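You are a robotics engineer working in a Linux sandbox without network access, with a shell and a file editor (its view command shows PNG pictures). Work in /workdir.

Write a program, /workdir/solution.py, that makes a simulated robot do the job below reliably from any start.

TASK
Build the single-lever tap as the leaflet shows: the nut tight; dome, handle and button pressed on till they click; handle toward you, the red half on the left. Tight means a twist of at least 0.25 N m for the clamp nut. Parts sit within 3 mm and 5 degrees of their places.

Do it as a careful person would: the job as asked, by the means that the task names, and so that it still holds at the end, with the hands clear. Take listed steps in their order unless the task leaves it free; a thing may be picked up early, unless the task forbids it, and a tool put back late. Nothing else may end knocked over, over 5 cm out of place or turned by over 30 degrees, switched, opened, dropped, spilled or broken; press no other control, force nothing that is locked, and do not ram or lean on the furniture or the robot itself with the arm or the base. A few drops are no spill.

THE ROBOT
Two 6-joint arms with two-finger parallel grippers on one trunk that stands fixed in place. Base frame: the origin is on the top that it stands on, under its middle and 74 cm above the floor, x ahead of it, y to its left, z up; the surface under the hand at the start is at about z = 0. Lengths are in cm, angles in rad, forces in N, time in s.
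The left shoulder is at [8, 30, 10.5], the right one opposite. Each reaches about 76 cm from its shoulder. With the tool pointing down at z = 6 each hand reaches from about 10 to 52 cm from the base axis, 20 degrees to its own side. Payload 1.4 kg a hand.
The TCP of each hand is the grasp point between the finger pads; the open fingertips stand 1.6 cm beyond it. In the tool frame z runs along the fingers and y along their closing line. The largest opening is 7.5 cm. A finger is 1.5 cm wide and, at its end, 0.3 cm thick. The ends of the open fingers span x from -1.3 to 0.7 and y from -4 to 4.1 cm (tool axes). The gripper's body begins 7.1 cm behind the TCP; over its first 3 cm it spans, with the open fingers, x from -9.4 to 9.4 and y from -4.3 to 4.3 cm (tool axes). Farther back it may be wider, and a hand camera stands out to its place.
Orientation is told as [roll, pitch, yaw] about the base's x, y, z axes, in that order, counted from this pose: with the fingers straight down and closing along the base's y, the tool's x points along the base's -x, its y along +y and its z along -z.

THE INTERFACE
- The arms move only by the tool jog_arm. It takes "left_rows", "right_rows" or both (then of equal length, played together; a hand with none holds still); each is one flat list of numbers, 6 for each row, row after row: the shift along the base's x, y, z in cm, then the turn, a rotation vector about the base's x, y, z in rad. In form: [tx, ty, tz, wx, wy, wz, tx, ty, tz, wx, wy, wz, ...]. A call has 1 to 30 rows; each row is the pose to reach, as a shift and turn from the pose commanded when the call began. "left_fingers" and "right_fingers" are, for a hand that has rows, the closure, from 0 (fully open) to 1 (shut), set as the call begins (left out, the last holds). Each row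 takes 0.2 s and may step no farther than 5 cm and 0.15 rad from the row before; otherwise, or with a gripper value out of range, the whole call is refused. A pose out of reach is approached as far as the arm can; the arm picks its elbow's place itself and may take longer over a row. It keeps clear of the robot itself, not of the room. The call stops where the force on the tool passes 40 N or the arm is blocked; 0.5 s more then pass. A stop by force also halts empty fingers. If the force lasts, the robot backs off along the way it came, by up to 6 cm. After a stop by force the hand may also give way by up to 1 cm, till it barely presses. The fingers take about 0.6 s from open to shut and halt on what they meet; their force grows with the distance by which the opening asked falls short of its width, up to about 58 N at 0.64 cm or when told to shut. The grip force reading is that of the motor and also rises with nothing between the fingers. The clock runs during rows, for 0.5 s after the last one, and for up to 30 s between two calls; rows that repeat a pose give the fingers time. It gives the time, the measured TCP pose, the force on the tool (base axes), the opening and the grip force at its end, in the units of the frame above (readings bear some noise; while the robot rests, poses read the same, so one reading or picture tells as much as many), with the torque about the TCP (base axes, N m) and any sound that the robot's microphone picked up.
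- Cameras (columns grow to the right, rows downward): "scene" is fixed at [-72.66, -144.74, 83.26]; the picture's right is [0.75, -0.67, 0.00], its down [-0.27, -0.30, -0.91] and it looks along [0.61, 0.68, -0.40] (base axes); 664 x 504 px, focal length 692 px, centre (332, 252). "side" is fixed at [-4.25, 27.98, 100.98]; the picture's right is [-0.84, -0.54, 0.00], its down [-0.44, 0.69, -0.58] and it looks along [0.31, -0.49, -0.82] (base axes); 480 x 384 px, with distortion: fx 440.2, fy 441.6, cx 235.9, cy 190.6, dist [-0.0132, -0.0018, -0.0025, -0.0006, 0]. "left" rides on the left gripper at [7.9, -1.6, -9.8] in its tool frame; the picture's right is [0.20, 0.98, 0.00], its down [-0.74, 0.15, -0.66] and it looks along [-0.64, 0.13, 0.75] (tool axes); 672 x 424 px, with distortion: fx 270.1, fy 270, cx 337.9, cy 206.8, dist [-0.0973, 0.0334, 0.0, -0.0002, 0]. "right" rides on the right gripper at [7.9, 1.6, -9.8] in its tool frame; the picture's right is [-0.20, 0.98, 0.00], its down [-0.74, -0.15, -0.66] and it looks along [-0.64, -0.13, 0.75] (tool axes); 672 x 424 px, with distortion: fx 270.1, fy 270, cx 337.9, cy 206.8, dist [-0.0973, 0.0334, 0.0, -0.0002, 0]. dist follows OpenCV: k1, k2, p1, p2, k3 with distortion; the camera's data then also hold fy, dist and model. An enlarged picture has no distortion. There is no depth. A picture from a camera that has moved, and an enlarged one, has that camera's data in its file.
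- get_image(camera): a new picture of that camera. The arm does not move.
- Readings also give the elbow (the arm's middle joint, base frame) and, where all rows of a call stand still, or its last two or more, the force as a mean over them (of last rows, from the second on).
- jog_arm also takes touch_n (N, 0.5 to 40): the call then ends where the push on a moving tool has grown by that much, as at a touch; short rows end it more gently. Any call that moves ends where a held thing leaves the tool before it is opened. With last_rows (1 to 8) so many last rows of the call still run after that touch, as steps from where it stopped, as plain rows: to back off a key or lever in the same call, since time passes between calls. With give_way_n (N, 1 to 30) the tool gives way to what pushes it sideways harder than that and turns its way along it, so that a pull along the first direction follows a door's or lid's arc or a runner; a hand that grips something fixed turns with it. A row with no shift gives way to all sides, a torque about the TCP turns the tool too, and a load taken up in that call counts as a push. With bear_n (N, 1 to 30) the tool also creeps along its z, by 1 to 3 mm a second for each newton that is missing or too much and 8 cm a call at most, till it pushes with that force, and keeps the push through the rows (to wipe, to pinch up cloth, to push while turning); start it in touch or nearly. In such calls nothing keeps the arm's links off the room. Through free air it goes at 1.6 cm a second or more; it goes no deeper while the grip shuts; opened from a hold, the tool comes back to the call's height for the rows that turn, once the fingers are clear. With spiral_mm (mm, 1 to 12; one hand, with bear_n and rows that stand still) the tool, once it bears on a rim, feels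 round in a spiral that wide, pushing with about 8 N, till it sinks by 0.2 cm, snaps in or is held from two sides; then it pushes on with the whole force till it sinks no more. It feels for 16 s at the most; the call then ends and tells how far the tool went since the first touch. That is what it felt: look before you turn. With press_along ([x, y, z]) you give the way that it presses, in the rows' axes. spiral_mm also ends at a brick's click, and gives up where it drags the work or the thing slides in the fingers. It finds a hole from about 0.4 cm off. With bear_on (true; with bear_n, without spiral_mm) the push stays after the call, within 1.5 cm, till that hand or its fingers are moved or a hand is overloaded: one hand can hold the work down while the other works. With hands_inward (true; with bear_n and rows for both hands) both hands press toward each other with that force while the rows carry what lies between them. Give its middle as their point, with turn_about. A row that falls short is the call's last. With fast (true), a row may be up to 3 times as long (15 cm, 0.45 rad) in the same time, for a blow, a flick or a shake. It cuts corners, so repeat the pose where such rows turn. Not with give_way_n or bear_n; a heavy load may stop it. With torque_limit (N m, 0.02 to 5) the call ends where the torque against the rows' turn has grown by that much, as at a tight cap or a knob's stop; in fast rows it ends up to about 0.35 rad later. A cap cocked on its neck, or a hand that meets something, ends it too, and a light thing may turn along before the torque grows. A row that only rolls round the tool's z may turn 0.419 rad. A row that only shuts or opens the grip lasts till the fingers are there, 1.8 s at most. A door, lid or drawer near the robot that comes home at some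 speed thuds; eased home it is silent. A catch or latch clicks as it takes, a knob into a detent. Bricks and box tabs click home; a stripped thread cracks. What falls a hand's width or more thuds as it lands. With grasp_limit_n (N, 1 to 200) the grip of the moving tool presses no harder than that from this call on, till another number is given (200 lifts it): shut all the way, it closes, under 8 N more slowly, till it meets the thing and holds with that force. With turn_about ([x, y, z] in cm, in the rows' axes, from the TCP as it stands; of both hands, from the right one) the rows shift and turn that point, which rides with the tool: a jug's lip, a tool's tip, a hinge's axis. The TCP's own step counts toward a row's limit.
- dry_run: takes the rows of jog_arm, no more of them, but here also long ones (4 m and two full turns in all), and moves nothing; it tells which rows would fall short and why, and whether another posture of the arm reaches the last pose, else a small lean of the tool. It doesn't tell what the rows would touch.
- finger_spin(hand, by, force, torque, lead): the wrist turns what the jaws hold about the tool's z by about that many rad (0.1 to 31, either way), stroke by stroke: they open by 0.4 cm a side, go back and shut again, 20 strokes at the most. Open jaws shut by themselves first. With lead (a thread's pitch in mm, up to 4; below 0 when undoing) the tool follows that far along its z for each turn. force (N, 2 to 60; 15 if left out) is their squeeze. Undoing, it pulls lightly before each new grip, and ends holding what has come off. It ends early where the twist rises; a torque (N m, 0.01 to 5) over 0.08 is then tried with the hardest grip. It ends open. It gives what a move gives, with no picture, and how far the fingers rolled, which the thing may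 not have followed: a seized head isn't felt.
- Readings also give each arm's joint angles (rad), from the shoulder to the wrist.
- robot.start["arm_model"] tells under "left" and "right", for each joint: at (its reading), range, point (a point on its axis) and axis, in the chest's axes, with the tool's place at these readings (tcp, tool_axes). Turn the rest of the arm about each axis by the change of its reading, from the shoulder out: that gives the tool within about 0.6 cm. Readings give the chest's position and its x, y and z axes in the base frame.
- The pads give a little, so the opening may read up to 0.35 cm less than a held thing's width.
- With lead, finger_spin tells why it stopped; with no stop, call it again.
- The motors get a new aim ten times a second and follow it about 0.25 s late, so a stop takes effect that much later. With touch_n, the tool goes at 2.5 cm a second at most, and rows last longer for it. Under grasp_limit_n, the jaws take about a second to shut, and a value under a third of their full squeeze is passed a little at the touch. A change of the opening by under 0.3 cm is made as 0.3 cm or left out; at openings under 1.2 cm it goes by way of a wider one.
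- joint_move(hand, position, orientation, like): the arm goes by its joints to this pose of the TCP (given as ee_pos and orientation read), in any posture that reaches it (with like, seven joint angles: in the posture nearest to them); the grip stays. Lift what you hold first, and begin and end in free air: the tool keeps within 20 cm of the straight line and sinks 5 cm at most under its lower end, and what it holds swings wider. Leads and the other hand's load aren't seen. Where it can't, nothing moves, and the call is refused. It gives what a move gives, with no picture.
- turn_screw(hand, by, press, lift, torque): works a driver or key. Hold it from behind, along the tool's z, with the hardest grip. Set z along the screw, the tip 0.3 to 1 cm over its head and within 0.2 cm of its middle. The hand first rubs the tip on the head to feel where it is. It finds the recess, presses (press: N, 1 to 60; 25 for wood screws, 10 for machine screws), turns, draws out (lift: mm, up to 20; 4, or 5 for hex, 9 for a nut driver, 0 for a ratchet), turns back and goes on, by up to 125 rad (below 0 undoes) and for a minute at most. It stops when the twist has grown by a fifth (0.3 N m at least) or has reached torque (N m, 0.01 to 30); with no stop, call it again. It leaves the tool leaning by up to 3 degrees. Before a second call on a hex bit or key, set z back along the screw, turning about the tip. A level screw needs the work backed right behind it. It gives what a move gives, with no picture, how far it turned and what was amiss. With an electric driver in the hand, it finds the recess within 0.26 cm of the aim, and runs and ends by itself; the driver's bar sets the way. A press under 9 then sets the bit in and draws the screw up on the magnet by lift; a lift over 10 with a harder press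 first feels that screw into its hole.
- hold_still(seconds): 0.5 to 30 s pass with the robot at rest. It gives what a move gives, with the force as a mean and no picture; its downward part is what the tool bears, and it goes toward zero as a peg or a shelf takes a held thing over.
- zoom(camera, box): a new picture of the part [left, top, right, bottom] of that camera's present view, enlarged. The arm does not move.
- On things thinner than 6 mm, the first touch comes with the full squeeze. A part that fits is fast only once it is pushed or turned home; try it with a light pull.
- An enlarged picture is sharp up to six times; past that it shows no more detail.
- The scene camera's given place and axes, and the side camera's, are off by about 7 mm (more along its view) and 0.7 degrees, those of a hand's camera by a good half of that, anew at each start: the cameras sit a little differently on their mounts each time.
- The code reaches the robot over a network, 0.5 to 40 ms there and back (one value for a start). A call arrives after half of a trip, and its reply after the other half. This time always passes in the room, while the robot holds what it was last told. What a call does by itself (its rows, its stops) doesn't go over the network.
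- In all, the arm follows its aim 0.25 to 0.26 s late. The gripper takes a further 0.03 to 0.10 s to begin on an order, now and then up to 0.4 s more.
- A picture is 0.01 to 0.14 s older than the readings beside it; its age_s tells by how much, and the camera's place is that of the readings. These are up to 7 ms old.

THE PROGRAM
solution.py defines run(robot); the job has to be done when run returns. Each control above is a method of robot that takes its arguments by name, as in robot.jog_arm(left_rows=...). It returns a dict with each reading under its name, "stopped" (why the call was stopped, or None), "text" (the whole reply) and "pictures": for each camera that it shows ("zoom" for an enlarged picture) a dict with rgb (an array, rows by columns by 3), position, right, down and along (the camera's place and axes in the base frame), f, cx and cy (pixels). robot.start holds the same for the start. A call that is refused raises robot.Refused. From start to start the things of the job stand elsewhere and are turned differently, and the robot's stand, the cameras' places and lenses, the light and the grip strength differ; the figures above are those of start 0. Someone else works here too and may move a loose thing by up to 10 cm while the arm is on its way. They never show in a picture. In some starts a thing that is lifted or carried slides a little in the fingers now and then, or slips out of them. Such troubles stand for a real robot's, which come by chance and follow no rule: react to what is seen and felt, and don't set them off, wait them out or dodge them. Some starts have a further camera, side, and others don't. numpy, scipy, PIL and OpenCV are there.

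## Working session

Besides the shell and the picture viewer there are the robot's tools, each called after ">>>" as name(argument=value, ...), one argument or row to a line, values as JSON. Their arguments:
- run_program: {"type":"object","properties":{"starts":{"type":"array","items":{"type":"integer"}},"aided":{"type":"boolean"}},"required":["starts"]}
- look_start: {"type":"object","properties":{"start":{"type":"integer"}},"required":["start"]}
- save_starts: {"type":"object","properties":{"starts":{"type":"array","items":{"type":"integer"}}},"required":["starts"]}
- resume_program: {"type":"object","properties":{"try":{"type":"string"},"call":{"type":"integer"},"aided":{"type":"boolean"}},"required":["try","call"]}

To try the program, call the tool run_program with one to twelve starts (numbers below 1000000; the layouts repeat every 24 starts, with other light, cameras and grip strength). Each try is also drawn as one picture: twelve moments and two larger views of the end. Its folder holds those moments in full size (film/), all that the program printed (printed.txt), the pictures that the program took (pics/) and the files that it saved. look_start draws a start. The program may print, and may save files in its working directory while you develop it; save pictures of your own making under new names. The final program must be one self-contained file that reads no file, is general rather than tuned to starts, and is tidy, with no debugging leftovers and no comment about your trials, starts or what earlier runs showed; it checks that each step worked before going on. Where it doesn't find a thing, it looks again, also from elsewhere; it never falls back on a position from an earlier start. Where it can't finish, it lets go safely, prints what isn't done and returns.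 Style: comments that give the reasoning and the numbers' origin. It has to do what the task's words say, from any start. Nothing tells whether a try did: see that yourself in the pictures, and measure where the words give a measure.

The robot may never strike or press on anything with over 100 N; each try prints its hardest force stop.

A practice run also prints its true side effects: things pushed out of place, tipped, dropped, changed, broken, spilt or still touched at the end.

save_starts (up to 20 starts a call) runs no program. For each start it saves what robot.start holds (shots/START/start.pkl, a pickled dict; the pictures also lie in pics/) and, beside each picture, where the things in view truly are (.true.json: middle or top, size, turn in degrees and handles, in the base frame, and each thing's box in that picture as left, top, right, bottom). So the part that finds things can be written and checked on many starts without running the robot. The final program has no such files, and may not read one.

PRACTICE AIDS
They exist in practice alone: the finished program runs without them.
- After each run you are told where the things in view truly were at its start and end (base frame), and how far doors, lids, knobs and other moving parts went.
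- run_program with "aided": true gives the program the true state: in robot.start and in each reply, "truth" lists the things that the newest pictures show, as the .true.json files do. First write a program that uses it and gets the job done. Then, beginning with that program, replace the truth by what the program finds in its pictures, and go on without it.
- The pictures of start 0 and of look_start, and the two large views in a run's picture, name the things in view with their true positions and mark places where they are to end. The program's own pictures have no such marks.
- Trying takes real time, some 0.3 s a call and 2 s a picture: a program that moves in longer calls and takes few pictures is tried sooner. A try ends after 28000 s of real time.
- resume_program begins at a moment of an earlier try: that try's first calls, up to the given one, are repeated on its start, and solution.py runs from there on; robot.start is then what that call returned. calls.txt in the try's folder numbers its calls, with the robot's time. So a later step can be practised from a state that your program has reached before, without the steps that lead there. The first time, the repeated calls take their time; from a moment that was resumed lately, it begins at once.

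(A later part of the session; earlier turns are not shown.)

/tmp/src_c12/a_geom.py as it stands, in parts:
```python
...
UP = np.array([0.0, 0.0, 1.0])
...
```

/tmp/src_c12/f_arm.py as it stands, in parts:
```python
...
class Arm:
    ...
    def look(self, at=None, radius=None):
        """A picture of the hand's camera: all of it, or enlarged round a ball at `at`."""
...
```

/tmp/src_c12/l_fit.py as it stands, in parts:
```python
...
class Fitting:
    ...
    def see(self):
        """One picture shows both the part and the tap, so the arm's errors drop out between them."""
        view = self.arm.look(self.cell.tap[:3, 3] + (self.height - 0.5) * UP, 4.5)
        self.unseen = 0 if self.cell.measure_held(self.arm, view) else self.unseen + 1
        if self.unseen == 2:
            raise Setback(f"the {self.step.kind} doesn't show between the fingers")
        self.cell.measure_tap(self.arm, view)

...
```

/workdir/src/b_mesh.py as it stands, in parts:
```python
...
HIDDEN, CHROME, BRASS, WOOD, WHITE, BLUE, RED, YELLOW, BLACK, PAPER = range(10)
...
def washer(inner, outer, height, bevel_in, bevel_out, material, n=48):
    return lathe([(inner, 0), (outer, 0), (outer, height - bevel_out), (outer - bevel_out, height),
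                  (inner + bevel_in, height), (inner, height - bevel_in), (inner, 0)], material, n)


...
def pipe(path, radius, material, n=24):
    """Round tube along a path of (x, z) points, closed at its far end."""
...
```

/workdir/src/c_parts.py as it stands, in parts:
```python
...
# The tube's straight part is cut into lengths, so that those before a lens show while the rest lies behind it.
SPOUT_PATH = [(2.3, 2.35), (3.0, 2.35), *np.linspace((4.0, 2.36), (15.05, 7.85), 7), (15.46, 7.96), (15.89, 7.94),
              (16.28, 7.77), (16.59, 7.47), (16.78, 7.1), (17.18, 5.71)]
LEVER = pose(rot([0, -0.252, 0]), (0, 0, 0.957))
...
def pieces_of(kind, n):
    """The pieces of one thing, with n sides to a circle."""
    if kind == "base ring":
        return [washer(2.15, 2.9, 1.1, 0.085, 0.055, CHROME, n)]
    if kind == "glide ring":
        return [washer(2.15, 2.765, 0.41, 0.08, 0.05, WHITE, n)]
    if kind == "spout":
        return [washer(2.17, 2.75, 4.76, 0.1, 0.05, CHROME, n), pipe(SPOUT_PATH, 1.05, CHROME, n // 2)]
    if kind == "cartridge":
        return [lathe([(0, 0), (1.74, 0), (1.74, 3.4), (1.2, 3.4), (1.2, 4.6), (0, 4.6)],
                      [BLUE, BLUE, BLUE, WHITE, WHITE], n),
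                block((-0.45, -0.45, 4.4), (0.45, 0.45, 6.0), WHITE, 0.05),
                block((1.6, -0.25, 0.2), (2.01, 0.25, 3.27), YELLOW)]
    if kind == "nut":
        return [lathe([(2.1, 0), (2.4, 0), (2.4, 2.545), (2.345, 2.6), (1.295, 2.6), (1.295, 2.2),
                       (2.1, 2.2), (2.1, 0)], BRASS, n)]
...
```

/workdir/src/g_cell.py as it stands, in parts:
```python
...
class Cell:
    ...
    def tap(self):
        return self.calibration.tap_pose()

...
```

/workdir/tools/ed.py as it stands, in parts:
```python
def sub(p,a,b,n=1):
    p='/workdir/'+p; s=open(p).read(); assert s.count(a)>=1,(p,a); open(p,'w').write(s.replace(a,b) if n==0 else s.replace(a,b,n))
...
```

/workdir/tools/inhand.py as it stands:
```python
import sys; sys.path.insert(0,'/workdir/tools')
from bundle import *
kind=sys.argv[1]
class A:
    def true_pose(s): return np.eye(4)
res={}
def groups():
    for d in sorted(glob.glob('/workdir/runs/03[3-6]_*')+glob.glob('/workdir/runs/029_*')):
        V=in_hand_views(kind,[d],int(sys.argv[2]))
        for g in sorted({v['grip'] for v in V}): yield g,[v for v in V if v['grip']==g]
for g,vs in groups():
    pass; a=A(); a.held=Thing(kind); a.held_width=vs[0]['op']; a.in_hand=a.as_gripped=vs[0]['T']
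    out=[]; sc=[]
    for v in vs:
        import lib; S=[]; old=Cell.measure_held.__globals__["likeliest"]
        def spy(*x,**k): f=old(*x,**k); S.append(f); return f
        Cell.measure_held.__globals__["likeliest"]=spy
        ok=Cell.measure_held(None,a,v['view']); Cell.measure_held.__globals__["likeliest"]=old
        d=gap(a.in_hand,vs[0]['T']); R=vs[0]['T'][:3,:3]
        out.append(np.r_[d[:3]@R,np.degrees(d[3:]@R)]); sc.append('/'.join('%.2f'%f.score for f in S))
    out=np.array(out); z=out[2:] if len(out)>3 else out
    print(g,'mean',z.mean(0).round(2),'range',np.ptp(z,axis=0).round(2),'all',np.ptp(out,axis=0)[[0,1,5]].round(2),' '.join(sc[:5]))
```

View /tmp/m.png

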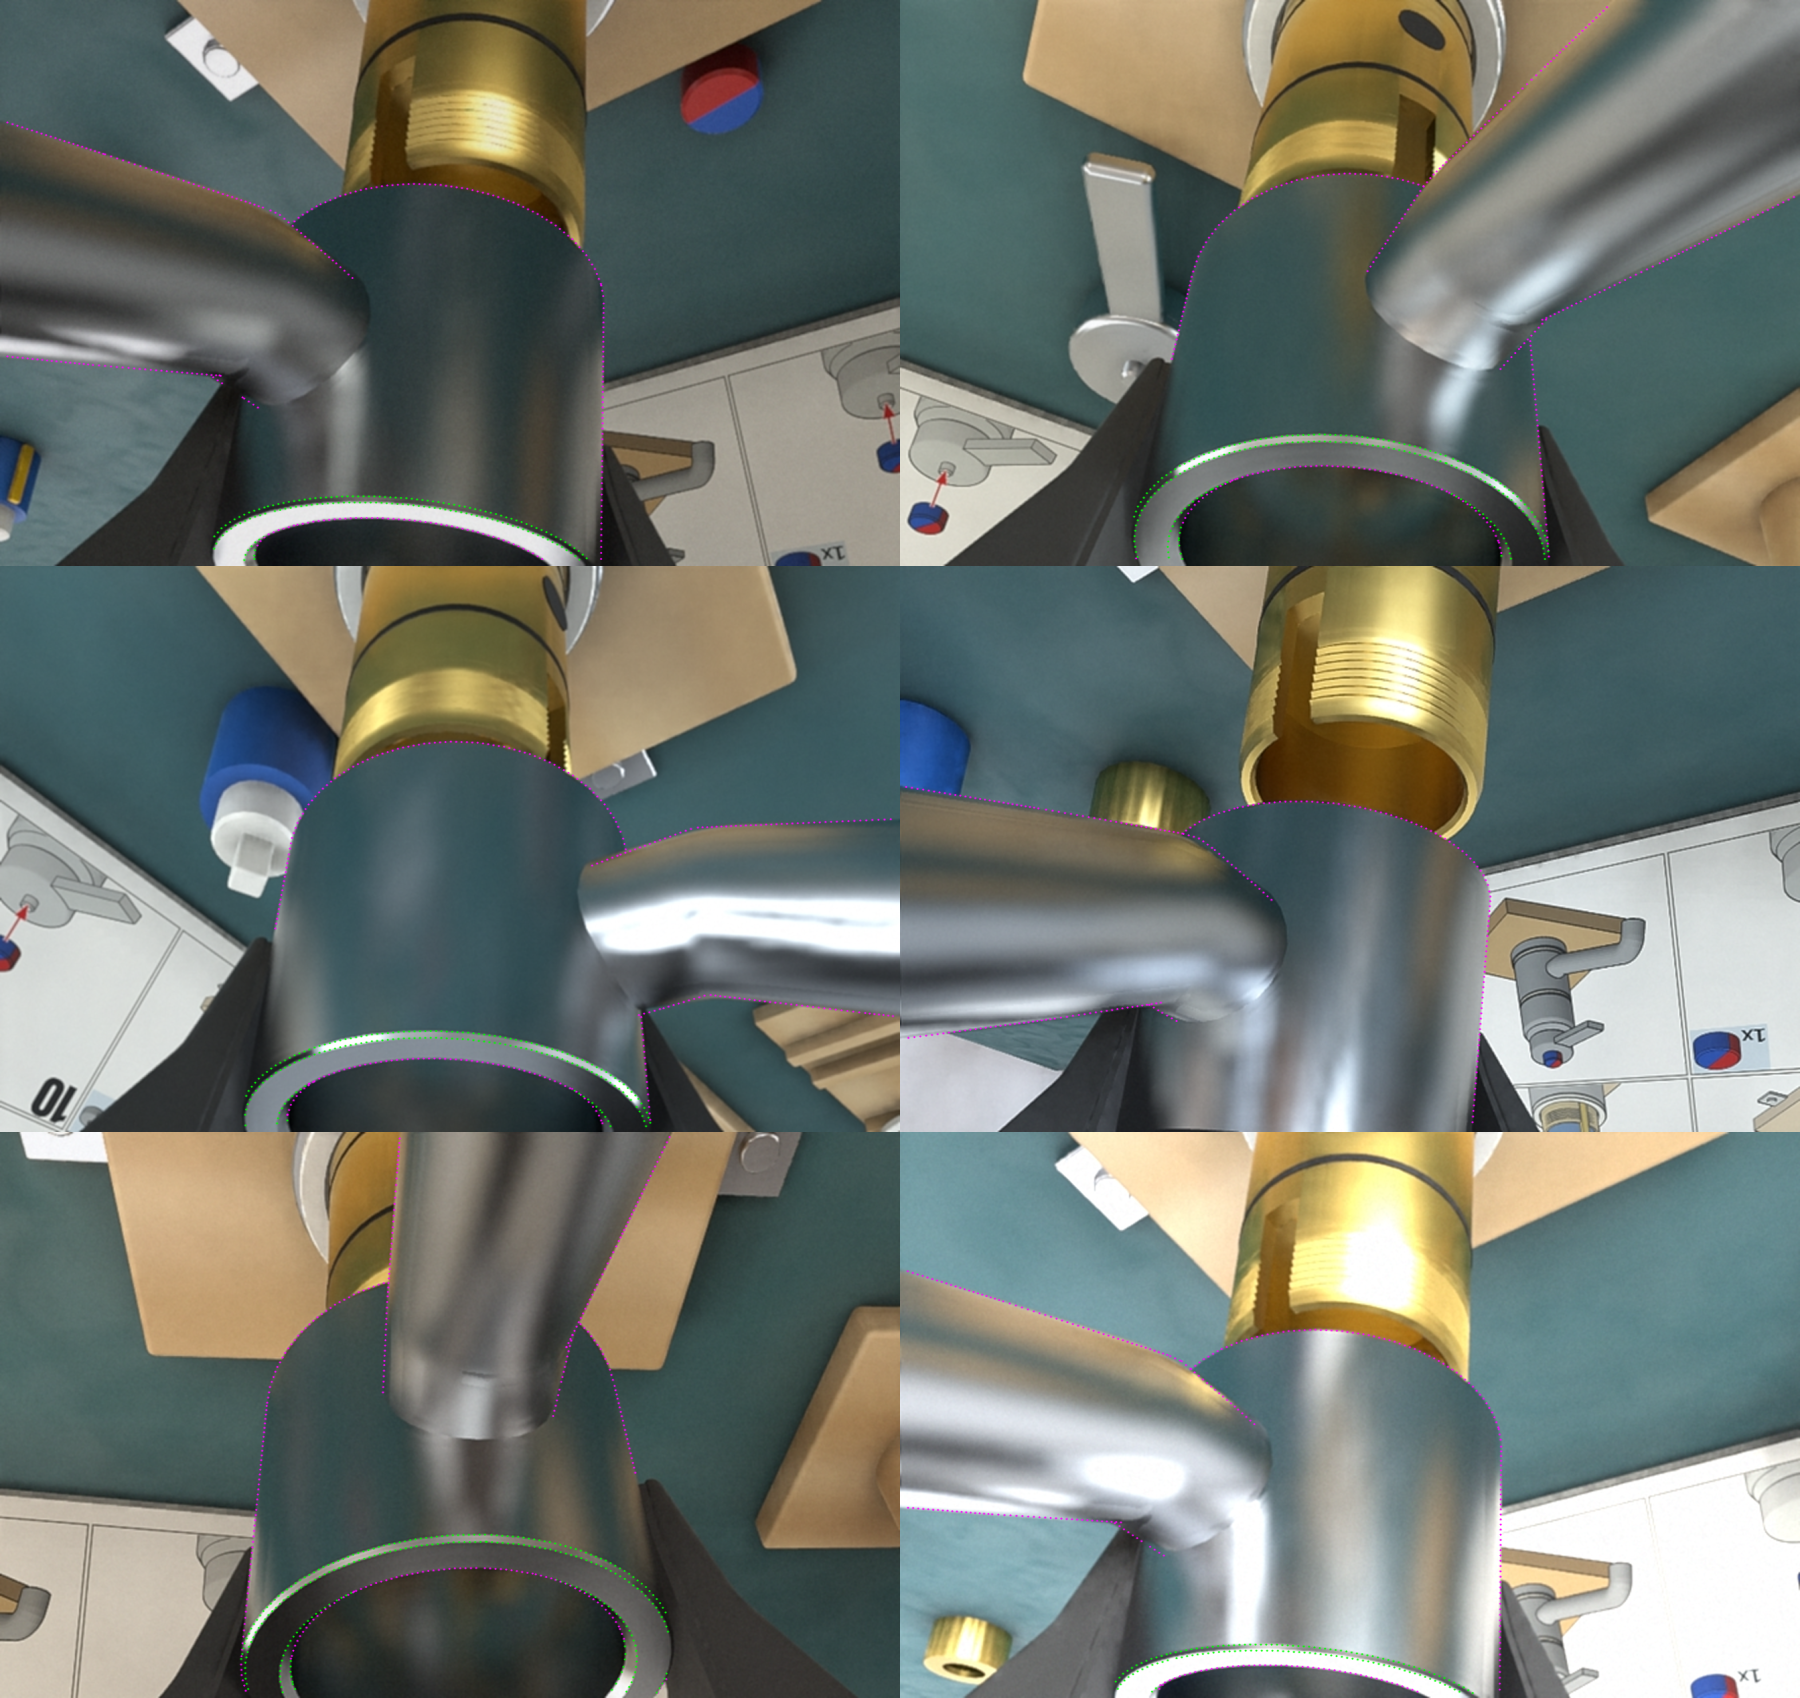

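```bash
cd /workdir && python - <<'E'
import sys; sys.path.insert(0,'tools')
from ed import *
sub('src/c_parts.py','''[(2.3, 2.35), (3.0, 2.35), *np.linspace((4.0, 2.36), (15.05, 7.85), 7), (15.46, 7.96), (15.89, 7.94),
              (16.28, 7.77), (16.59, 7.47), (16.78, 7.1), (17.18, 5.71)]''','''[(2.3, 2.24), (3.0, 2.24), *np.linspace((3.81, 2.25), (15.06, 7.76), 7), (15.47, 7.87), (15.9, 7.85),
              (16.29, 7.68), (16.6, 7.38), (16.79, 7.01), (17.27, 5.64)]''')
sub('src/c_parts.py','washer(2.17, 2.75, 4.76, 0.1, 0.05, CHROME, n), pipe(SPOUT_PATH, 1.05,','washer(2.15, 2.75, 4.755, 0.12, 0.05, CHROME, n), pipe(SPOUT_PATH, 1.055,')
sub('src/l_fit.py','''        view = self.arm.look(self.cell.tap[:3, 3] + (self.height - 0.5) * UP, 4.5)
''','''        rise, radius = (0.3, 5.3) if self.step.kind == "spout" else (-0.5, 4.5)
        view = self.arm.look(self.cell.tap[:3, 3] + (self.height + rise) * UP, radius)
''')
E
python tools/inhand.py spout 10 | grep -v "^029_29" | cut -c1-165; sed -n 1,40p src/i_find.py
```

```text
029_25_111 mean [ 0.07 -0.06  0.02  0.59  0.49  1.12] range [0.01 0.01 0.   0.02 0.04 0.05] all [0.05 0.03 0.66] 0.77/0.82 0.94/0.91 0.97/0.84 0.96/0.84 0.97/0.86
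029_26_116 mean [-0.04  0.04  0.02  0.41  0.38 -0.06] range [0.02 0.01 0.   0.03 0.21 0.04] all [0.02 0.01 0.04] 0.84/0.84 0.86/0.88
029_26_140 mean [-0.02 -0.02 -0.01 -1.53  1.99 -0.49] range [0.22 0.12 0.11 1.91 3.64 0.89] all [0.22 0.12 0.89] 0.93/0.94 0.93/0.93 0.96/0.95 0.95/0.95 0.72/0.79
029_27_121 mean [-0.01 -0.01 -0.02  0.37  0.49  0.06] range [0.01 0.   0.   0.22 0.2  0.1 ] all [0.01 0.   0.1 ] 0.85/0.86 0.91/0.92
029_27_146 mean [-0.03  0.04  0.23  0.01  0.79 -0.93] range [0.   0.01 0.01 0.16 0.12 0.07] all [0.04 0.07 0.54] 0.92/0.88 0.91/0.93 0.95/0.88 0.96/0.88 0.96/0.88
029_30_108 mean [-0.02  0.07  0.09  0.23 -0.38 -0.01] range [0.01 0.01 0.01 0.03 0.04 0.2 ] all [0.01 0.01 0.2 ] 0.94/0.93 0.94/0.94
029_30_132 mean [-0.2  -0.02  0.22 -1.06  5.88 -1.25] range [0.   0.   0.01 0.02 0.06 0.14] all [0.23 0.06 0.75] 0.95/0.90 0.73/0.73/0.92 0.95/0.91 0.93/0.88
029_33_119 mean [-0.35 -0.34 -1.93 -8.84  7.64 -2.34] range [0. 0. 0. 0. 0. 0.] all [0. 0. 0.] 0.51/0.45/0.76 0.40/0.38/0.43/0.44 0.35/0.34/0.35/0.45 0.32/0.38/0.38/
029_34_126 mean [-0.    0.15 -0.24 -2.51  0.22 -0.25] range [0.23 0.1  0.21 2.45 1.05 0.56] all [0.23 0.1  0.56] 0.82 0.57/0.83
029_34_156 mean [-0.02 -0.    0.52  4.57  7.97 -0.56] range [0.   0.   0.   0.04 0.03 0.03] all [0.19 0.09 1.52] 0.80/0.81 0.75/0.76 0.51/0.62/0.94 0.94/0.91 0.95/0.
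029_37_116 mean [ 0.1  -0.06 -0.01 -0.02 -0.08  0.68] range [0.01 0.   0.01 0.03 0.11 0.34] all [0.02 0.01 0.53] 0.95/0.96 0.91/0.94 0.96/0.94 0.96/0.96
029_42_132 mean [ 0.05  0.01 -0.02  0.15 -0.55  0.35] range [0.   0.01 0.01 0.04 0.19 0.03] all [0.   0.01 0.03] 0.94/0.91 0.89/0.90
029_42_157 mean [-0.11  0.07  0.17  0.08 -0.26 -0.06] range [0.   0.   0.01 0.03 0.04 0.14] all [0.02 0.02 0.3 ] 0.93/0.92 0.88/0.88 0.99/0.99 0.98/0.99
036_35_124 mean [-0.02 -0.   -0.05 -0.2  -0.21 -0.04] range [0.02 0.01 0.01 0.02 0.01 0.  ] all [0.02 0.01 0.  ] 0.87/0.91 0.94/0.94
036_35_152 mean [ 0.16  0.04  0.08  0.14  0.27 -2.1 ] range [0.   0.   0.01 0.01 0.03 0.  ] all [0.04 0.02 0.1 ] 0.91/0.90 0.89/0.91 0.91/0.90 0.92/0.93
036_35_98 mean [ 0.02 -0.   -0.07  0.01 -0.17  0.25] range [0.01 0.   0.04 0.45 0.64 0.63] all [0.01 0.   0.63] 0.81/0.85 0.91/0.88
036_36_131 mean [ -0.12   1.87   0.43  11.31   3.91 -14.39] range [0.14 0.47 0.14 5.33 0.66 5.18] all [0.14 0.47 5.18] 0.33/0.60 0.49/0.73
036_36_156 mean [ 0.06  0.01 -0.   -0.25 -0.15 -0.62] range [0.01 0.   0.   0.01 0.09 0.02] all [0.02 0.01 0.19] 0.93/0.95 0.89/0.89 0.92/0.91 0.89/0.89 0.90/0.90
036_38_206 mean [-0.01 -0.39 -0.08 -0.44 -0.36  2.6 ] range [0.01 0.03 0.01 0.16 0.12 0.29] all [0.01 0.03 0.29] 0.78 0.81
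036_38_237 mean [-0.05  0.16  0.07  0.22  0.53 -1.07] range [0.01 0.06 0.01 0.67 0.21 0.33] all [0.01 0.06 0.33] 0.66/0.54 0.63/0.52
036_38_289 mean [-0.   -0.03 -0.1  -0.29 -0.26  0.25] range [0.01 0.03 0.04 0.13 0.15 0.18] all [0.01 0.03 0.18] 0.94 0.91
036_38_316 mean [ 0.06 -0.04  0.07 -0.85 -0.17  0.07] range [0.   0.   0.   0.01 0.04 0.01] all [0.03 0.02 0.13] 0.89/0.92 0.95/0.93 0.94/0.94 0.96/0.95 0.95/0.94
036_39_119 mean [ 0.11  0.03 -0.06  0.69 -0.71 -0.42] range [0.   0.01 0.01 0.09 0.04 0.22] all [0.   0.01 0.22] 0.88 0.81
036_39_146 mean [ 0.01 -0.05 -0.01  0.17 -0.17  0.26] range [0.   0.01 0.02 0.2  0.28 0.2 ] all [0.   0.01 0.2 ] 0.80 0.84
036_39_174 mean [-0.17 -0.02 -0.06 -0.9   4.66 -0.77] range [0.03 0.01 0.01 0.14 0.34 0.05] all [0.25 0.08 0.35] 0.89/0.90 0.89/0.89 0.49/0.83 0.58/0.91
036_40_137 mean [ 0.1  -0.04  0.1   0.67  0.37  0.46] range [0.03 0.02 0.02 0.32 0.38 0.58] all [0.04 0.02 0.58] 0.82/0.89 0.93/0.92 0.98/0.94 0.96/0.92 0.99/0.95
036_43_100 mean [ 0.07 -0.02  0.09 -0.15 -0.52  0.72] range [0.   0.   0.   0.04 0.05 0.01] all [0.05 0.01 0.26] 0.79/0.86 0.83/0.86 0.92/0.91 0.92/0.92
036_44_108 mean [ 0.11  0.13  0.07  0.16  0.23 -1.34] range [0.   0.   0.02 0.21 0.14 0.13] all [0.05 0.06 0.47] 0.86/0.92 0.90/0.94 0.94/0.89 0.95/0.90 0.93/0.89
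036_45_119 mean [ 0.1  -0.07 -0.17  1.05  0.8   1.96] range [0.04 0.06 0.35 0.78 1.1  1.8 ] all [0.1  0.09 2.11] 0.80/0.88 0.76/0.86 0.97/0.92 0.96/0.93 0.78/0.84
036_46_104 mean [ 0.11 -0.13 -0.24 -0.77  0.05 -0.61] range [0.01 0.04 0.   0.27 0.08 0.15] all [0.01 0.04 0.15] 0.89 0.96
036_46_133 mean [-0.07 -0.01  0.1   0.29  0.34 -1.23] range [0.01 0.01 0.   0.33 0.02 0.4 ] all [0.08 0.07 2.15] 0.86/0.76 0.90/0.91 0.96/0.87 0.82/0.87 0.84/0.87
036_47_150 mean [ 0.16 -0.17  0.18 -1.54 -0.78 -5.28] range [0.05 0.06 0.02 0.99 0.88 1.33] all [0.05 0.08 1.33] 0.93/0.91 0.94/0.94 0.97/0.91 0.97/0.89 0.97/0.89
036_53_125 mean [-0.03  0.03 -0.09  0.66 -0.35 -0.56] range [0.   0.   0.01 0.09 0.12 0.2 ] all [0.  0.  0.2] 0.84 0.91
036_53_151 mean [-0.06  0.19  0.08 -0.91 -0.56 -0.15] range [0.04 0.1  0.04 0.01 0.39 0.88] all [0.04 0.1  0.88] 0.79 0.77
036_53_175 mean [ 0.01  0.01 -0.02  0.28 -0.09  0.67] range [0.03 0.   0.01 0.09 0.11 0.1 ] all [0.04 0.   0.65] 0.91/0.86 0.88/0.89 0.96/0.91 0.96/0.92 0.98/0.93
# -------------------------------------------------------------- finding things
# What things stand on; these two are never explained away.
TABLE, BOARD = PAPER + 1, PAPER + 2


def resting(kind, R):
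    """The pose with the axes R that has its lowest point on the table."""
    return pose(R, -(shape_of(kind, 24).vertices @ R[2]).min() * UP)


def rests_of(kind):
    """How a kind may lie, apart from its turn about the upright: as it is laid out, and after a fall."""
    over, side = rot([math.pi, 0, 0]), rot([0, -math.pi / 2, 0])
    if kind == "spout":
        # It sits on its peg, stands on its hub and its nose, lies on either side, or on its back.
        lying = [pose(rot([s * math.pi / 2, 0, 0]) @ rot([0, 0, -0.1 * s]), (0, 0, 2.75)) for s in (1, -1)]
        return ([pose(p=(0, 0, 1.2)), pose(rot([0, 0.35, 0]), (0, 0, 0.94)), *lying],
                [resting(kind, over @ rot([0, 0.23, 0]))])
    if kind == "glide ring":
        return [pose(p=(0, 0, 1.6))], [np.eye(4)]
    if kind == "handle":
        # The lever's end props it up, on its side or on its pin; there it may tip onto its rim.
        fallen = [rot([s * math.pi / 2, 0, 0]) @ rot([0, 0, -0.17 * s]) for s in (1, -1)]
        fallen += [over @ rot([roll, 0, 0]) @ rot([0, 0.095, 0]) for roll in (0, 0.27, -0.27)]
    else:
        fallen = [over] * (kind in LIDS) + [side @ rot([0, 0, k * math.pi / 4]) for k in (0, 2, 6, 4, 1, 3, 5, 7)]
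    return [np.eye(4)], [resting(kind, R) for R in fallen if kind in PARTS]


# These have nearly the same outline when they are upside down.
LIDS = ("nut", "dome", "button")
RESTS = {kind: sum(rests_of(kind), []) for kind in SOLIDS}
USUAL = {kind: len(rests_of(kind)[0]) for kind in SOLIDS}
# How many of the rests look different from afar; a round part's roll shows only by the button's colours.
UNLIKE = {kind: len(RESTS[kind]) for kind in SOLIDS} | {"base ring": 2, "cartridge": 2, "nut": 3, "dome": 3, "button": 6}
# The rests in which a part may be put down on the bare table.
SET_DOWN = {kind: [np.eye(4)] for kind in PARTS} | {"spout": RESTS["spout"][1:4]}
ROUND = ("base ring", "glide ring", "nut", "dome")
# Things that look the same after half a turn.
TWOFOLD = ("tap", "ribbed board")
```

```bash
cd /workdir && cat src/h_plan.py
```

```text
# ------------------------------------------------------------ choosing grasps
class Part:
    """How a kind of part is held and how it goes on.

    width: across the grip. lows: heights over its underside for the fingertips' lowest corner.
    top: upper end of the gripped wall. entry: height of its underside over the table where the
    close fit begins. keyed: whether its turn matters. click: the push (N) at which it snaps home.
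    """

    def __init__(self, width, lows, top, entry, keyed=False, click=0):
        self.width, self.lows, self.top, self.entry, self.keyed, self.click = width, lows, top, entry, keyed, click


PARTS = {
    "base ring": Part(5.8, (0.15,), 1.04, BODY_TOP),
    "glide ring": Part(5.5, (-0.3, 0.02), 0.36, BODY_TOP),
    "spout": Part(5.5, (2.0,), 4.7, BODY_TOP, keyed=True),
    "cartridge": Part(3.48, (2.62,), 3.4, BODY_TOP, keyed=True),
    "nut": Part(4.8, (0.7,), 2.55, 11.4),
    "dome": Part(5.5, (1.0,), 2.9, 11.9, click=25),
    "handle": Part(4.5, (0.35,), 1.7, 14.0, keyed=True, click=20),
    "button": Part(2.0, (0.15,), 0.9, 15.2, keyed=True, click=8),
}


class Step:
    """A part's kind, the height of its underside when it is home, and the height to which it is led.

    A part that is screwed or clicks is `secured` once that has been felt or heard. The `whim` grows
    with each setback, and adds so much chance to the costs that other ways get tried.
    """

    def __init__(self, kind, seat, halt):
        self.kind, self.seat, self.halt, self.part = kind, seat, halt, PARTS[kind]
        self.thing, self.secured, self.whim = None, kind != "nut" and not self.part.click, 0.0

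    def home(self, yaw=0.0):
        """The part's pose on the tap. The spout hangs in its play by the weight of its tube."""
        droop = pose(rot([0, 0.031, 0]), (-0.07, 0, 0)) if self.kind == "spout" else np.eye(4)
        return flat_pose(0, 0, self.seat, yaw) @ droop


# The leaflet's order. The rings slide the last bit by themselves, where the palm would meet the
# body's top or the fingertips the part below. The nut stops at its thread, the last three at their catches.
STEPS = [("base ring", 1.8, 3.0), ("glide ring", 2.9, 3.25), ("spout", 3.35, 3.3), ("glide ring", 8.14, 8.5),
         ("cartridge", 8.0, 8.0), ("nut", 9.2, 9.65), ("dome", 8.62, 8.8), ("handle", 12.7, 12.85),
         ("button", 14.7, 14.8)]
# With this lean the wrist's centre is right over the fingertips: a push then hardly bends the wrist.
BEST_LEAN = 0.24
LEANS = (-0.3, -0.15, 0.0, 0.12, BEST_LEAN, 0.36, 0.48, 0.6, 0.72, 0.82, 0.91, 0.95)
HOVER = 5.0
# The fingers come this much wider than the part; the second figure is for where things stand close.
SPARES = (1.8, 0.9)
# With a ring any lower than this, the palm comes near the body's top.
LOWEST = 3.4
# What it costs to put a part down and take it anew, on the scale of pose_cost.
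REGRASP = 2.0


def pad_grasp(point, R, depth):
    """The tool pose that puts the pads, `depth` behind the fingertips, on a point."""
    return pose(R, np.array(point) - R @ [0.05, 0, TIP - depth])


class Grasps:
    """The ways to hold a kind of part: tool poses in its axes, widths and costs.

    Those of one `style` differ only by a turn about the part's axis. Those of style -1 serve only
    to move the part about: to fetch it out of a corner, to stand it up or to swivel it.
    """

    def __init__(self, kind):
        part, rows, around = PARTS[kind], [], np.arange(24) * math.pi / 12
        for style, (low, lean) in enumerate(itertools.product(part.lows, LEANS)):
            depth = min(0.7, (part.top - low) / 2)
            # A fingertip is 1.06 cm wide, so its lower corner hangs by half of that times the lean.
            height = low + depth * math.cos(lean) + 0.53 * abs(math.sin(lean))
            if height < part.top + 0.25:
                cost = (2.5 + 0.4 * part.click) * (lean - BEST_LEAN) ** 2 + 1.5 * (low != part.lows[0])
                rows += [(pad_grasp((0, 0, height), tool_pose(UP, a, lean)[:3, :3], depth), part.width, style, cost)
                         for a in around]
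        if len(SOLIDS[kind]) > 1:
            free = Space(SOLIDS[kind][1:]).clearance(carried(np.array([r[0] for r in rows]), hand_balls(part.width)))
            rows = [row for row, clear in zip(rows, free) if clear > 0.3]
        if kind not in ("spout", "glide ring"):
            # From all round, for when it has fallen over.
            for lean, a in itertools.product(np.arange(-16, 16) * math.pi / 16, around):
                point = (0, 0, part.top / 2 + math.copysign(0.22, math.cos(lean)))
                rows.append((pad_grasp(point, tool_pose(UP, a, lean)[:3, :3], min(0.5, 0.3 * part.top)),
                             part.width, -1, 0.6))
        if kind == "spout":
            # Across the tube: from above, aslant, and from a side for when it lies.
            # The farther from the centre of weight, the worse.
            ways = [(0, lean) for lean in (0, 0.3, 0.6, 0.9, 1.2)] + [
                (side * about, lean) for side in (1, -1) for about in (0.6, 0.8, 1.0, 1.3, 1.57, 1.85, 2.15, 2.45)
                for lean in (-0.3, 0, 0.3, 0.6, 0.85)]
            for x, heading, (about, lean) in itertools.product((6.0, 7.5, 9.0, 11.0, 13.0), (0, math.pi), ways):
                R = TUBE_AXES @ rot([about, 0, 0]) @ tool_pose(UP, heading, lean)[:3, :3]
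                point = (x, 0, 2.36 + 0.497 * (x - 4))
                rows.append((pad_grasp(point, R, 0.6 - 0.3 * abs(lean) * (about != 0)), 2.1, -1, 0.4 * (x - 5)))
        if kind == "handle":
            # Across the lever: its width, or its thickness for when it lies on a side.
            for x, heading, lean, side in itertools.product((4.2, 6.5), (0, math.pi), LEANS[::2], (0, 1, -1)):
                R = rot([side * math.pi / 2, 0, 0]) @ tool_pose(UP, heading, lean)[:3, :3]
                rows.append((LEVER @ pad_grasp((x, 0, 0), R, 0.5), 0.6 if side else 1.6, -1, 0.4 * (x - 3)))
        own = Space(SOLIDS[kind])
        rows = [row for row in rows
                if row[2] >= 0 or own.clearance(carried(row[0], hand_balls(row[1] + SPARES[1]))) > 0.25]
        self.G, self.width, self.style, self.cost = (np.array(column) for column in zip(*rows))


grasps_of = functools.cache(Grasps)


def over(arm, T, height):
    """Tool poses (..., 4, 4) raised by a height. Far out, the arm can rise only on an arc round its shoulder."""
    out, T = (T[..., :3, 3] - np.append(arm.kin.base, 0)) * (1, 1, 0), T.copy()
    T[..., :3, 3] += height * (UP - 0.25 * unit(out) * (np.linalg.norm(out, axis=-1, keepdims=True) > 62))
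    return T


def pose_cost(arm, way, balls, space):
    """How hard it is for the tool to pass the poses along the first axis of `way`; inf if it can't."""
    way = np.asarray(way)
    cost, ok = np.full(way.shape[1:-2], np.inf), way[0, ..., 2, 2] < -0.4
    q, margin = arm.kin.inverse(way[:, ok])
    # Offsets and the wind-up for a push need about 0.06 rad of each joint's range.
    cost[ok] = np.where(margin > 0.06, 0.1 / np.maximum(margin, 0.06) + 0.12 * q[..., 5] ** 2, np.inf).max(0)
    q, ok = q[:, np.isfinite(cost[ok])], np.isfinite(cost)
    # The balls hold about 0.2 cm of spare; to use that up is the last resort.
    gaps = np.min([room(arm, angles, balls, space) for angles in q], 0) if ok.any() else 0
    cost[ok] += np.where(gaps > -0.2, 0.25 / np.maximum(gaps, 0.18) + 25 * np.maximum(0.18 - gaps, 0), np.inf)
    return cost


def taking_costs(arm, kind, T, space, spare, heights=(0, 1.5, HOVER), thin=1):
    """For part poses (..., 4, 4) and each grasp the cost of going there, the fingers wider by `spare`."""
    grasps = grasps_of(kind)
    cost = np.empty(T.shape[:-2] + grasps.cost.shape)
    for width in set(grasps.width):
        these = grasps.width == width
        tool = T[..., None, :, :] @ grasps.G[these]
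        cost[..., these] = pose_cost(arm, [over(arm, tool, height) for height in heights],
                                     hand_balls(min(width + spare, FULL_OPENING))[::thin], space)
    return cost


def barred(arm, T):
    """Whether the robot won't go to a pose. It keeps off the strip between its arms' feet by a rule
    of its own, so near there it is asked, with 0.7 cm allowed for the sag."""
    if T[0, 3] > arm.kin.base[0] + 14 or abs(T[1, 3]) > abs(arm.kin.base[1]) + 5:
        return False
    row = gap(arm.command(arm.angles(shifted(T, -0.7 * UP))), arm.sent)
    return "no clear posture" in arm.cell.call("dry_run", **{f"{arm.name}_rows": row.tolist()})["text"]


def stack_top(cell, but=None):
    return max([BODY_TOP] + [T[2, 3] + shape_of(thing.kind).vertices[:, 2].max()
                             for thing, T in cell.stack.items() if thing.kind != "spout" and thing is not but])


def planning_space(cell, arm, but=None):
    return cell.space(arm, but, parked(cell.other(arm)))


class Plan:
    """The cheapest transfer of a thing, given for each arm and grasp the costs of taking it and of going on.

    With `targets`, poses in the tap's axes, the plan ends on the tap; without, on the table.
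    """

    def __init__(self, cell, thing, taking, onward, targets=None):
        grasps, T = grasps_of(thing.kind), cell.pose_of(thing)
        while True:
            total = taking + onward
            spare, a, number = np.unravel_index(total.argmin(), total.shape)
            if total.min() == math.inf or not barred(cell.arms[a], T @ grasps.G[number]):
                break
            taking[:, a, number] = math.inf
        self.thing, self.arm, self.cost = thing, cell.arms[a], total.min()
        if self.cost == math.inf:
            # The nearer hand may yet find a way by a closer look.
            self.arm = min(cell.arms, key=lambda arm: norm(arm.kin.base - T[:2, 3]))
        self.grasp, self.width = grasps.G[number], grasps.width[number]
        self.target = None if targets is None else targets[a, number]
        self.opening = min(self.width + SPARES[spare], FULL_OPENING)


def reaching_costs(cell, thing, whim):
    """The cost of taking a thing, for each of the SPARES, arms and grasps.

    An arm that has failed at it is shunned, most of all with a like grasp.
    """
    spaces = [planning_space(cell, arm) for arm in cell.arms]
    cost = np.array([[taking_costs(arm, thing.kind, cell.pose_of(thing), space, spare) + 0.8 * k
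                      for arm, space in zip(cell.arms, spaces)] for k, spare in enumerate(SPARES)])
    for plan in thing.failures:
        unlike = np.linalg.norm((grasps_of(thing.kind).G - plan.grasp)[:, :3] * (1, 1, 1, 0.1), axis=(1, 2))
        cost[:, cell.arms.index(plan.arm)] += 1 + 2 * np.exp(-(unlike / 0.5) ** 2)
    return cost + whim * cell.chance.random(cost.shape[1:])


def turning_room(thing):
    """The nut needs room to be turned; 0.8 rad each way gives strokes of a quarter turn at least."""
    return (0, -0.8, 0.8) if thing.kind == "nut" else (0,)


def pushing_cost(cell, arm, step):
    """Beyond 42 cm the arm is so soft that the wind-up for a hard push may count as a blockage."""
    return step.part.click * max(norm(cell.tap[:2, 3] - arm.kin.base) - 42, 0) / 100


def fitting_costs(cell, thing, step):
    """For each arm and grasp the cost of fitting the part with it, and the part's pose on the tap then."""
    grasps, balls = grasps_of(thing.kind), hand_balls(step.part.width + 0.8)
    G, style = grasps.G, grasps.style
    way = [cell.tap @ flat_pose(0, 0, z, turn) @ G for turn in turning_room(thing)
           for z in (max(LOWEST, step.seat), stack_top(cell, thing) + 1.5)]
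    cost = np.array([pose_cost(arm, way, balls, planning_space(cell, arm, thing)) + pushing_cost(cell, arm, step)
                     for arm in cell.arms]) + np.where(style >= 0, grasps.cost, np.inf)
    best = np.tile(np.arange(len(G)), (2, 1))
    for s in () if step.part.keyed else set(style):
        # A round part goes on with whatever turn suits the arm best.
        best[:, style == s] = np.where(style == s, cost, np.inf).argmin(1)[:, None]
    return np.take_along_axis(cost, best, 1), pose(p=(0, 0, step.seat)) @ G[best] @ np.linalg.inv(G)


@functools.cache
def releases(kind):
    """For each rest in SET_DOWN the poses over a spot from which a part settles in it, the level one
    first, and their costs.

    The hand leans by 0.8 rad at most, so a part may have to be let go tipped, or a little over the
    table. One that is upside down gets no farther than onto its side, and has to be taken once more.
    """
    middle, poses, costs = shape_of(kind, 24).middle, [], []
    sizes = (0.1, 0.2, 0.35, 0.5, 0.7, 1.35, 1.57, 1.8, 2.7)
    tips = [(0, 0)] + list(itertools.product(sizes, np.arange(24) * math.pi / 12))
    for rest, (size, a), drop in itertools.product(SET_DOWN[kind], tips, (0, 0.4, 0.8)):
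        T = resting(kind, rot([size * math.cos(a), size * math.sin(a), 0]) @ rest[:3, :3])
        poses.append(shifted(T, drop * UP - apply(T, middle) * (1, 1, 0)))
        costs.append(4 * size + 2 * drop + 3 * abs(apply(poses[-1] - rest, middle)[2]) + 10 * (size > 1))
    return np.reshape(poses, (len(SET_DOWN[kind]), -1, 4, 4)), np.reshape(costs, (len(SET_DOWN[kind]), -1))


@functools.cache
def tipping_costs(kind):
    """For each rest in SET_DOWN and each grasp the cost of the best release that keeps the hand over the table."""
    grasps = grasps_of(kind)
    hands = np.array([carried(G, hand_balls(width + 1)) for G, width in zip(grasps.G, grasps.width)])
    return np.array([np.min([np.where((apply(T, hands[..., :3])[..., 2] - hands[..., 3]).min(1) > 0.1, cost, np.inf)
                             for T, cost in zip(*of_rest)], 0) for of_rest in zip(*releases(kind))])


def free_places(cell, thing):
    """Eight free spots between the things, where there surely is table, each with twelve turns."""
    bases = np.array([arm.kin.base for arm in cell.arms])
    hull = cv2.convexHull(np.float32([*bases, *(T[:2, 3] for _, T in cell.standing())]))
    spots = np.array([(x, y, 0.5) for x in range(0, 70, 2) for y in range(-70, 71, 2)
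                      if cv2.pointPolygonTest(hull, (x, y), True) > -2])
    reach = np.linalg.norm(spots[:, None, :2] - bases, axis=2)
    # Wide gaps are best, and about 38 cm from an arm's foot, or from both; close to the robot is worst.
    worth = np.minimum(cell.space(but=thing).distance(spots) - shape_of(thing.kind, 24).radius, 6)
    worth -= 0.3 * np.abs(reach - 38).min(1) + 0.08 * np.maximum(reach.max(1) - 45, 0)
    worth -= np.maximum(24 - reach.min(1), 0) + np.maximum(20 - spots[:, 0], 0) * (np.abs(spots[:, 1]) < 30)
    places = []
    for _ in range(8):
        spot = spots[worth.argmax()]
        worth[np.linalg.norm(spots - spot, axis=1) < 7] = -np.inf
        places += [flat_pose(*spot[:2], 0, turn) for turn in np.arange(12) * math.pi / 6]
    return np.array(places)


class Detour:
    """The ways of a part onto the tap by the table, with up to three new grips.

    `lying` is the cost of the rest of the way for each rest in SET_DOWN and each of the `places`,
    `holding` that for each arm and grasp with which the part is first brought to one of them.
    """

    def __init__(self, cell, thing, step):
        kind, grasps = thing.kind, grasps_of(thing.kind)
        self.places, space = free_places(cell, thing), cell.space(but=thing)
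        poses = self.places @ releases(kind)[0][:, :1]
        self.free = np.array([space.clearance(carried(T, part_balls(kind, np.eye(4)))) > 1.5 for T in poses])
        # At a free spot every third ball of the hand tells enough; the part itself is in no grasp's way.
        there = np.array([[taking_costs(arm, kind, T, planning_space(cell, arm, thing), SPARES[1], (0, HOVER), 3)
                           for T in poses] for arm in cell.arms]) + np.where(self.free, 0, np.inf)[..., None]
        direct, self.holding = fitting_costs(cell, thing, step)[0], np.inf
        for _ in range(3):
            self.lying = (there + np.minimum(direct, self.holding)[:, None, None]).min((0, 3))
            level = there + self.lying[..., None]
            # For a tipped release the arm's reach is only supposed, so it counts as one more grip.
            tipped = level.min((2, 3))[..., None] + tipping_costs(kind) + REGRASP
            self.holding = (np.minimum(level.min(2), tipped).min(1) + REGRASP
                            + np.where(grasps.style < 0, grasps.cost, grasps.cost / 3))


def plan_fitting(cell, thing, step):
    """The way of a loose part onto the tap: straight, or first to where it can be taken better."""
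    taking = reaching_costs(cell, thing, step.whim)
    direct, targets = fitting_costs(cell, thing, step)
    plans = [Plan(cell, thing, taking, direct, targets)]
    if plans[0].cost > taking.min() + direct.min() + REGRASP + 1:
        plans.append(Plan(cell, thing, taking, Detour(cell, thing, step).holding))
    return min(plans, key=lambda plan: plan.cost)


def plan_on_tap(cell, step, target, swivel):
    """A grasp for a part that is on the tap, to swivel it or else to push it on to the target."""
    thing, grasps = step.thing, grasps_of(step.kind)
    lowest = shifted(target, max(LOWEST - target[2, 3], 0) * UP)
    way = np.array([cell.tap @ flat_pose(0, 0, 0, turn) @ blend(cell.stack[thing], lowest, share)
                    for share in (0.5, 1) for turn in turning_room(thing)])
    onward = np.array([taking_costs(arm, step.kind, way, planning_space(cell, arm, thing), SPARES[1]).max(0)
                       + pushing_cost(cell, arm, step) for arm in cell.arms])
    onward += np.where(grasps.style < 0, 0 if swivel else np.inf, grasps.cost)
    return Plan(cell, thing, reaching_costs(cell, thing, step.whim), onward,
                np.broadcast_to(target, onward.shape + (4, 4)))
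```

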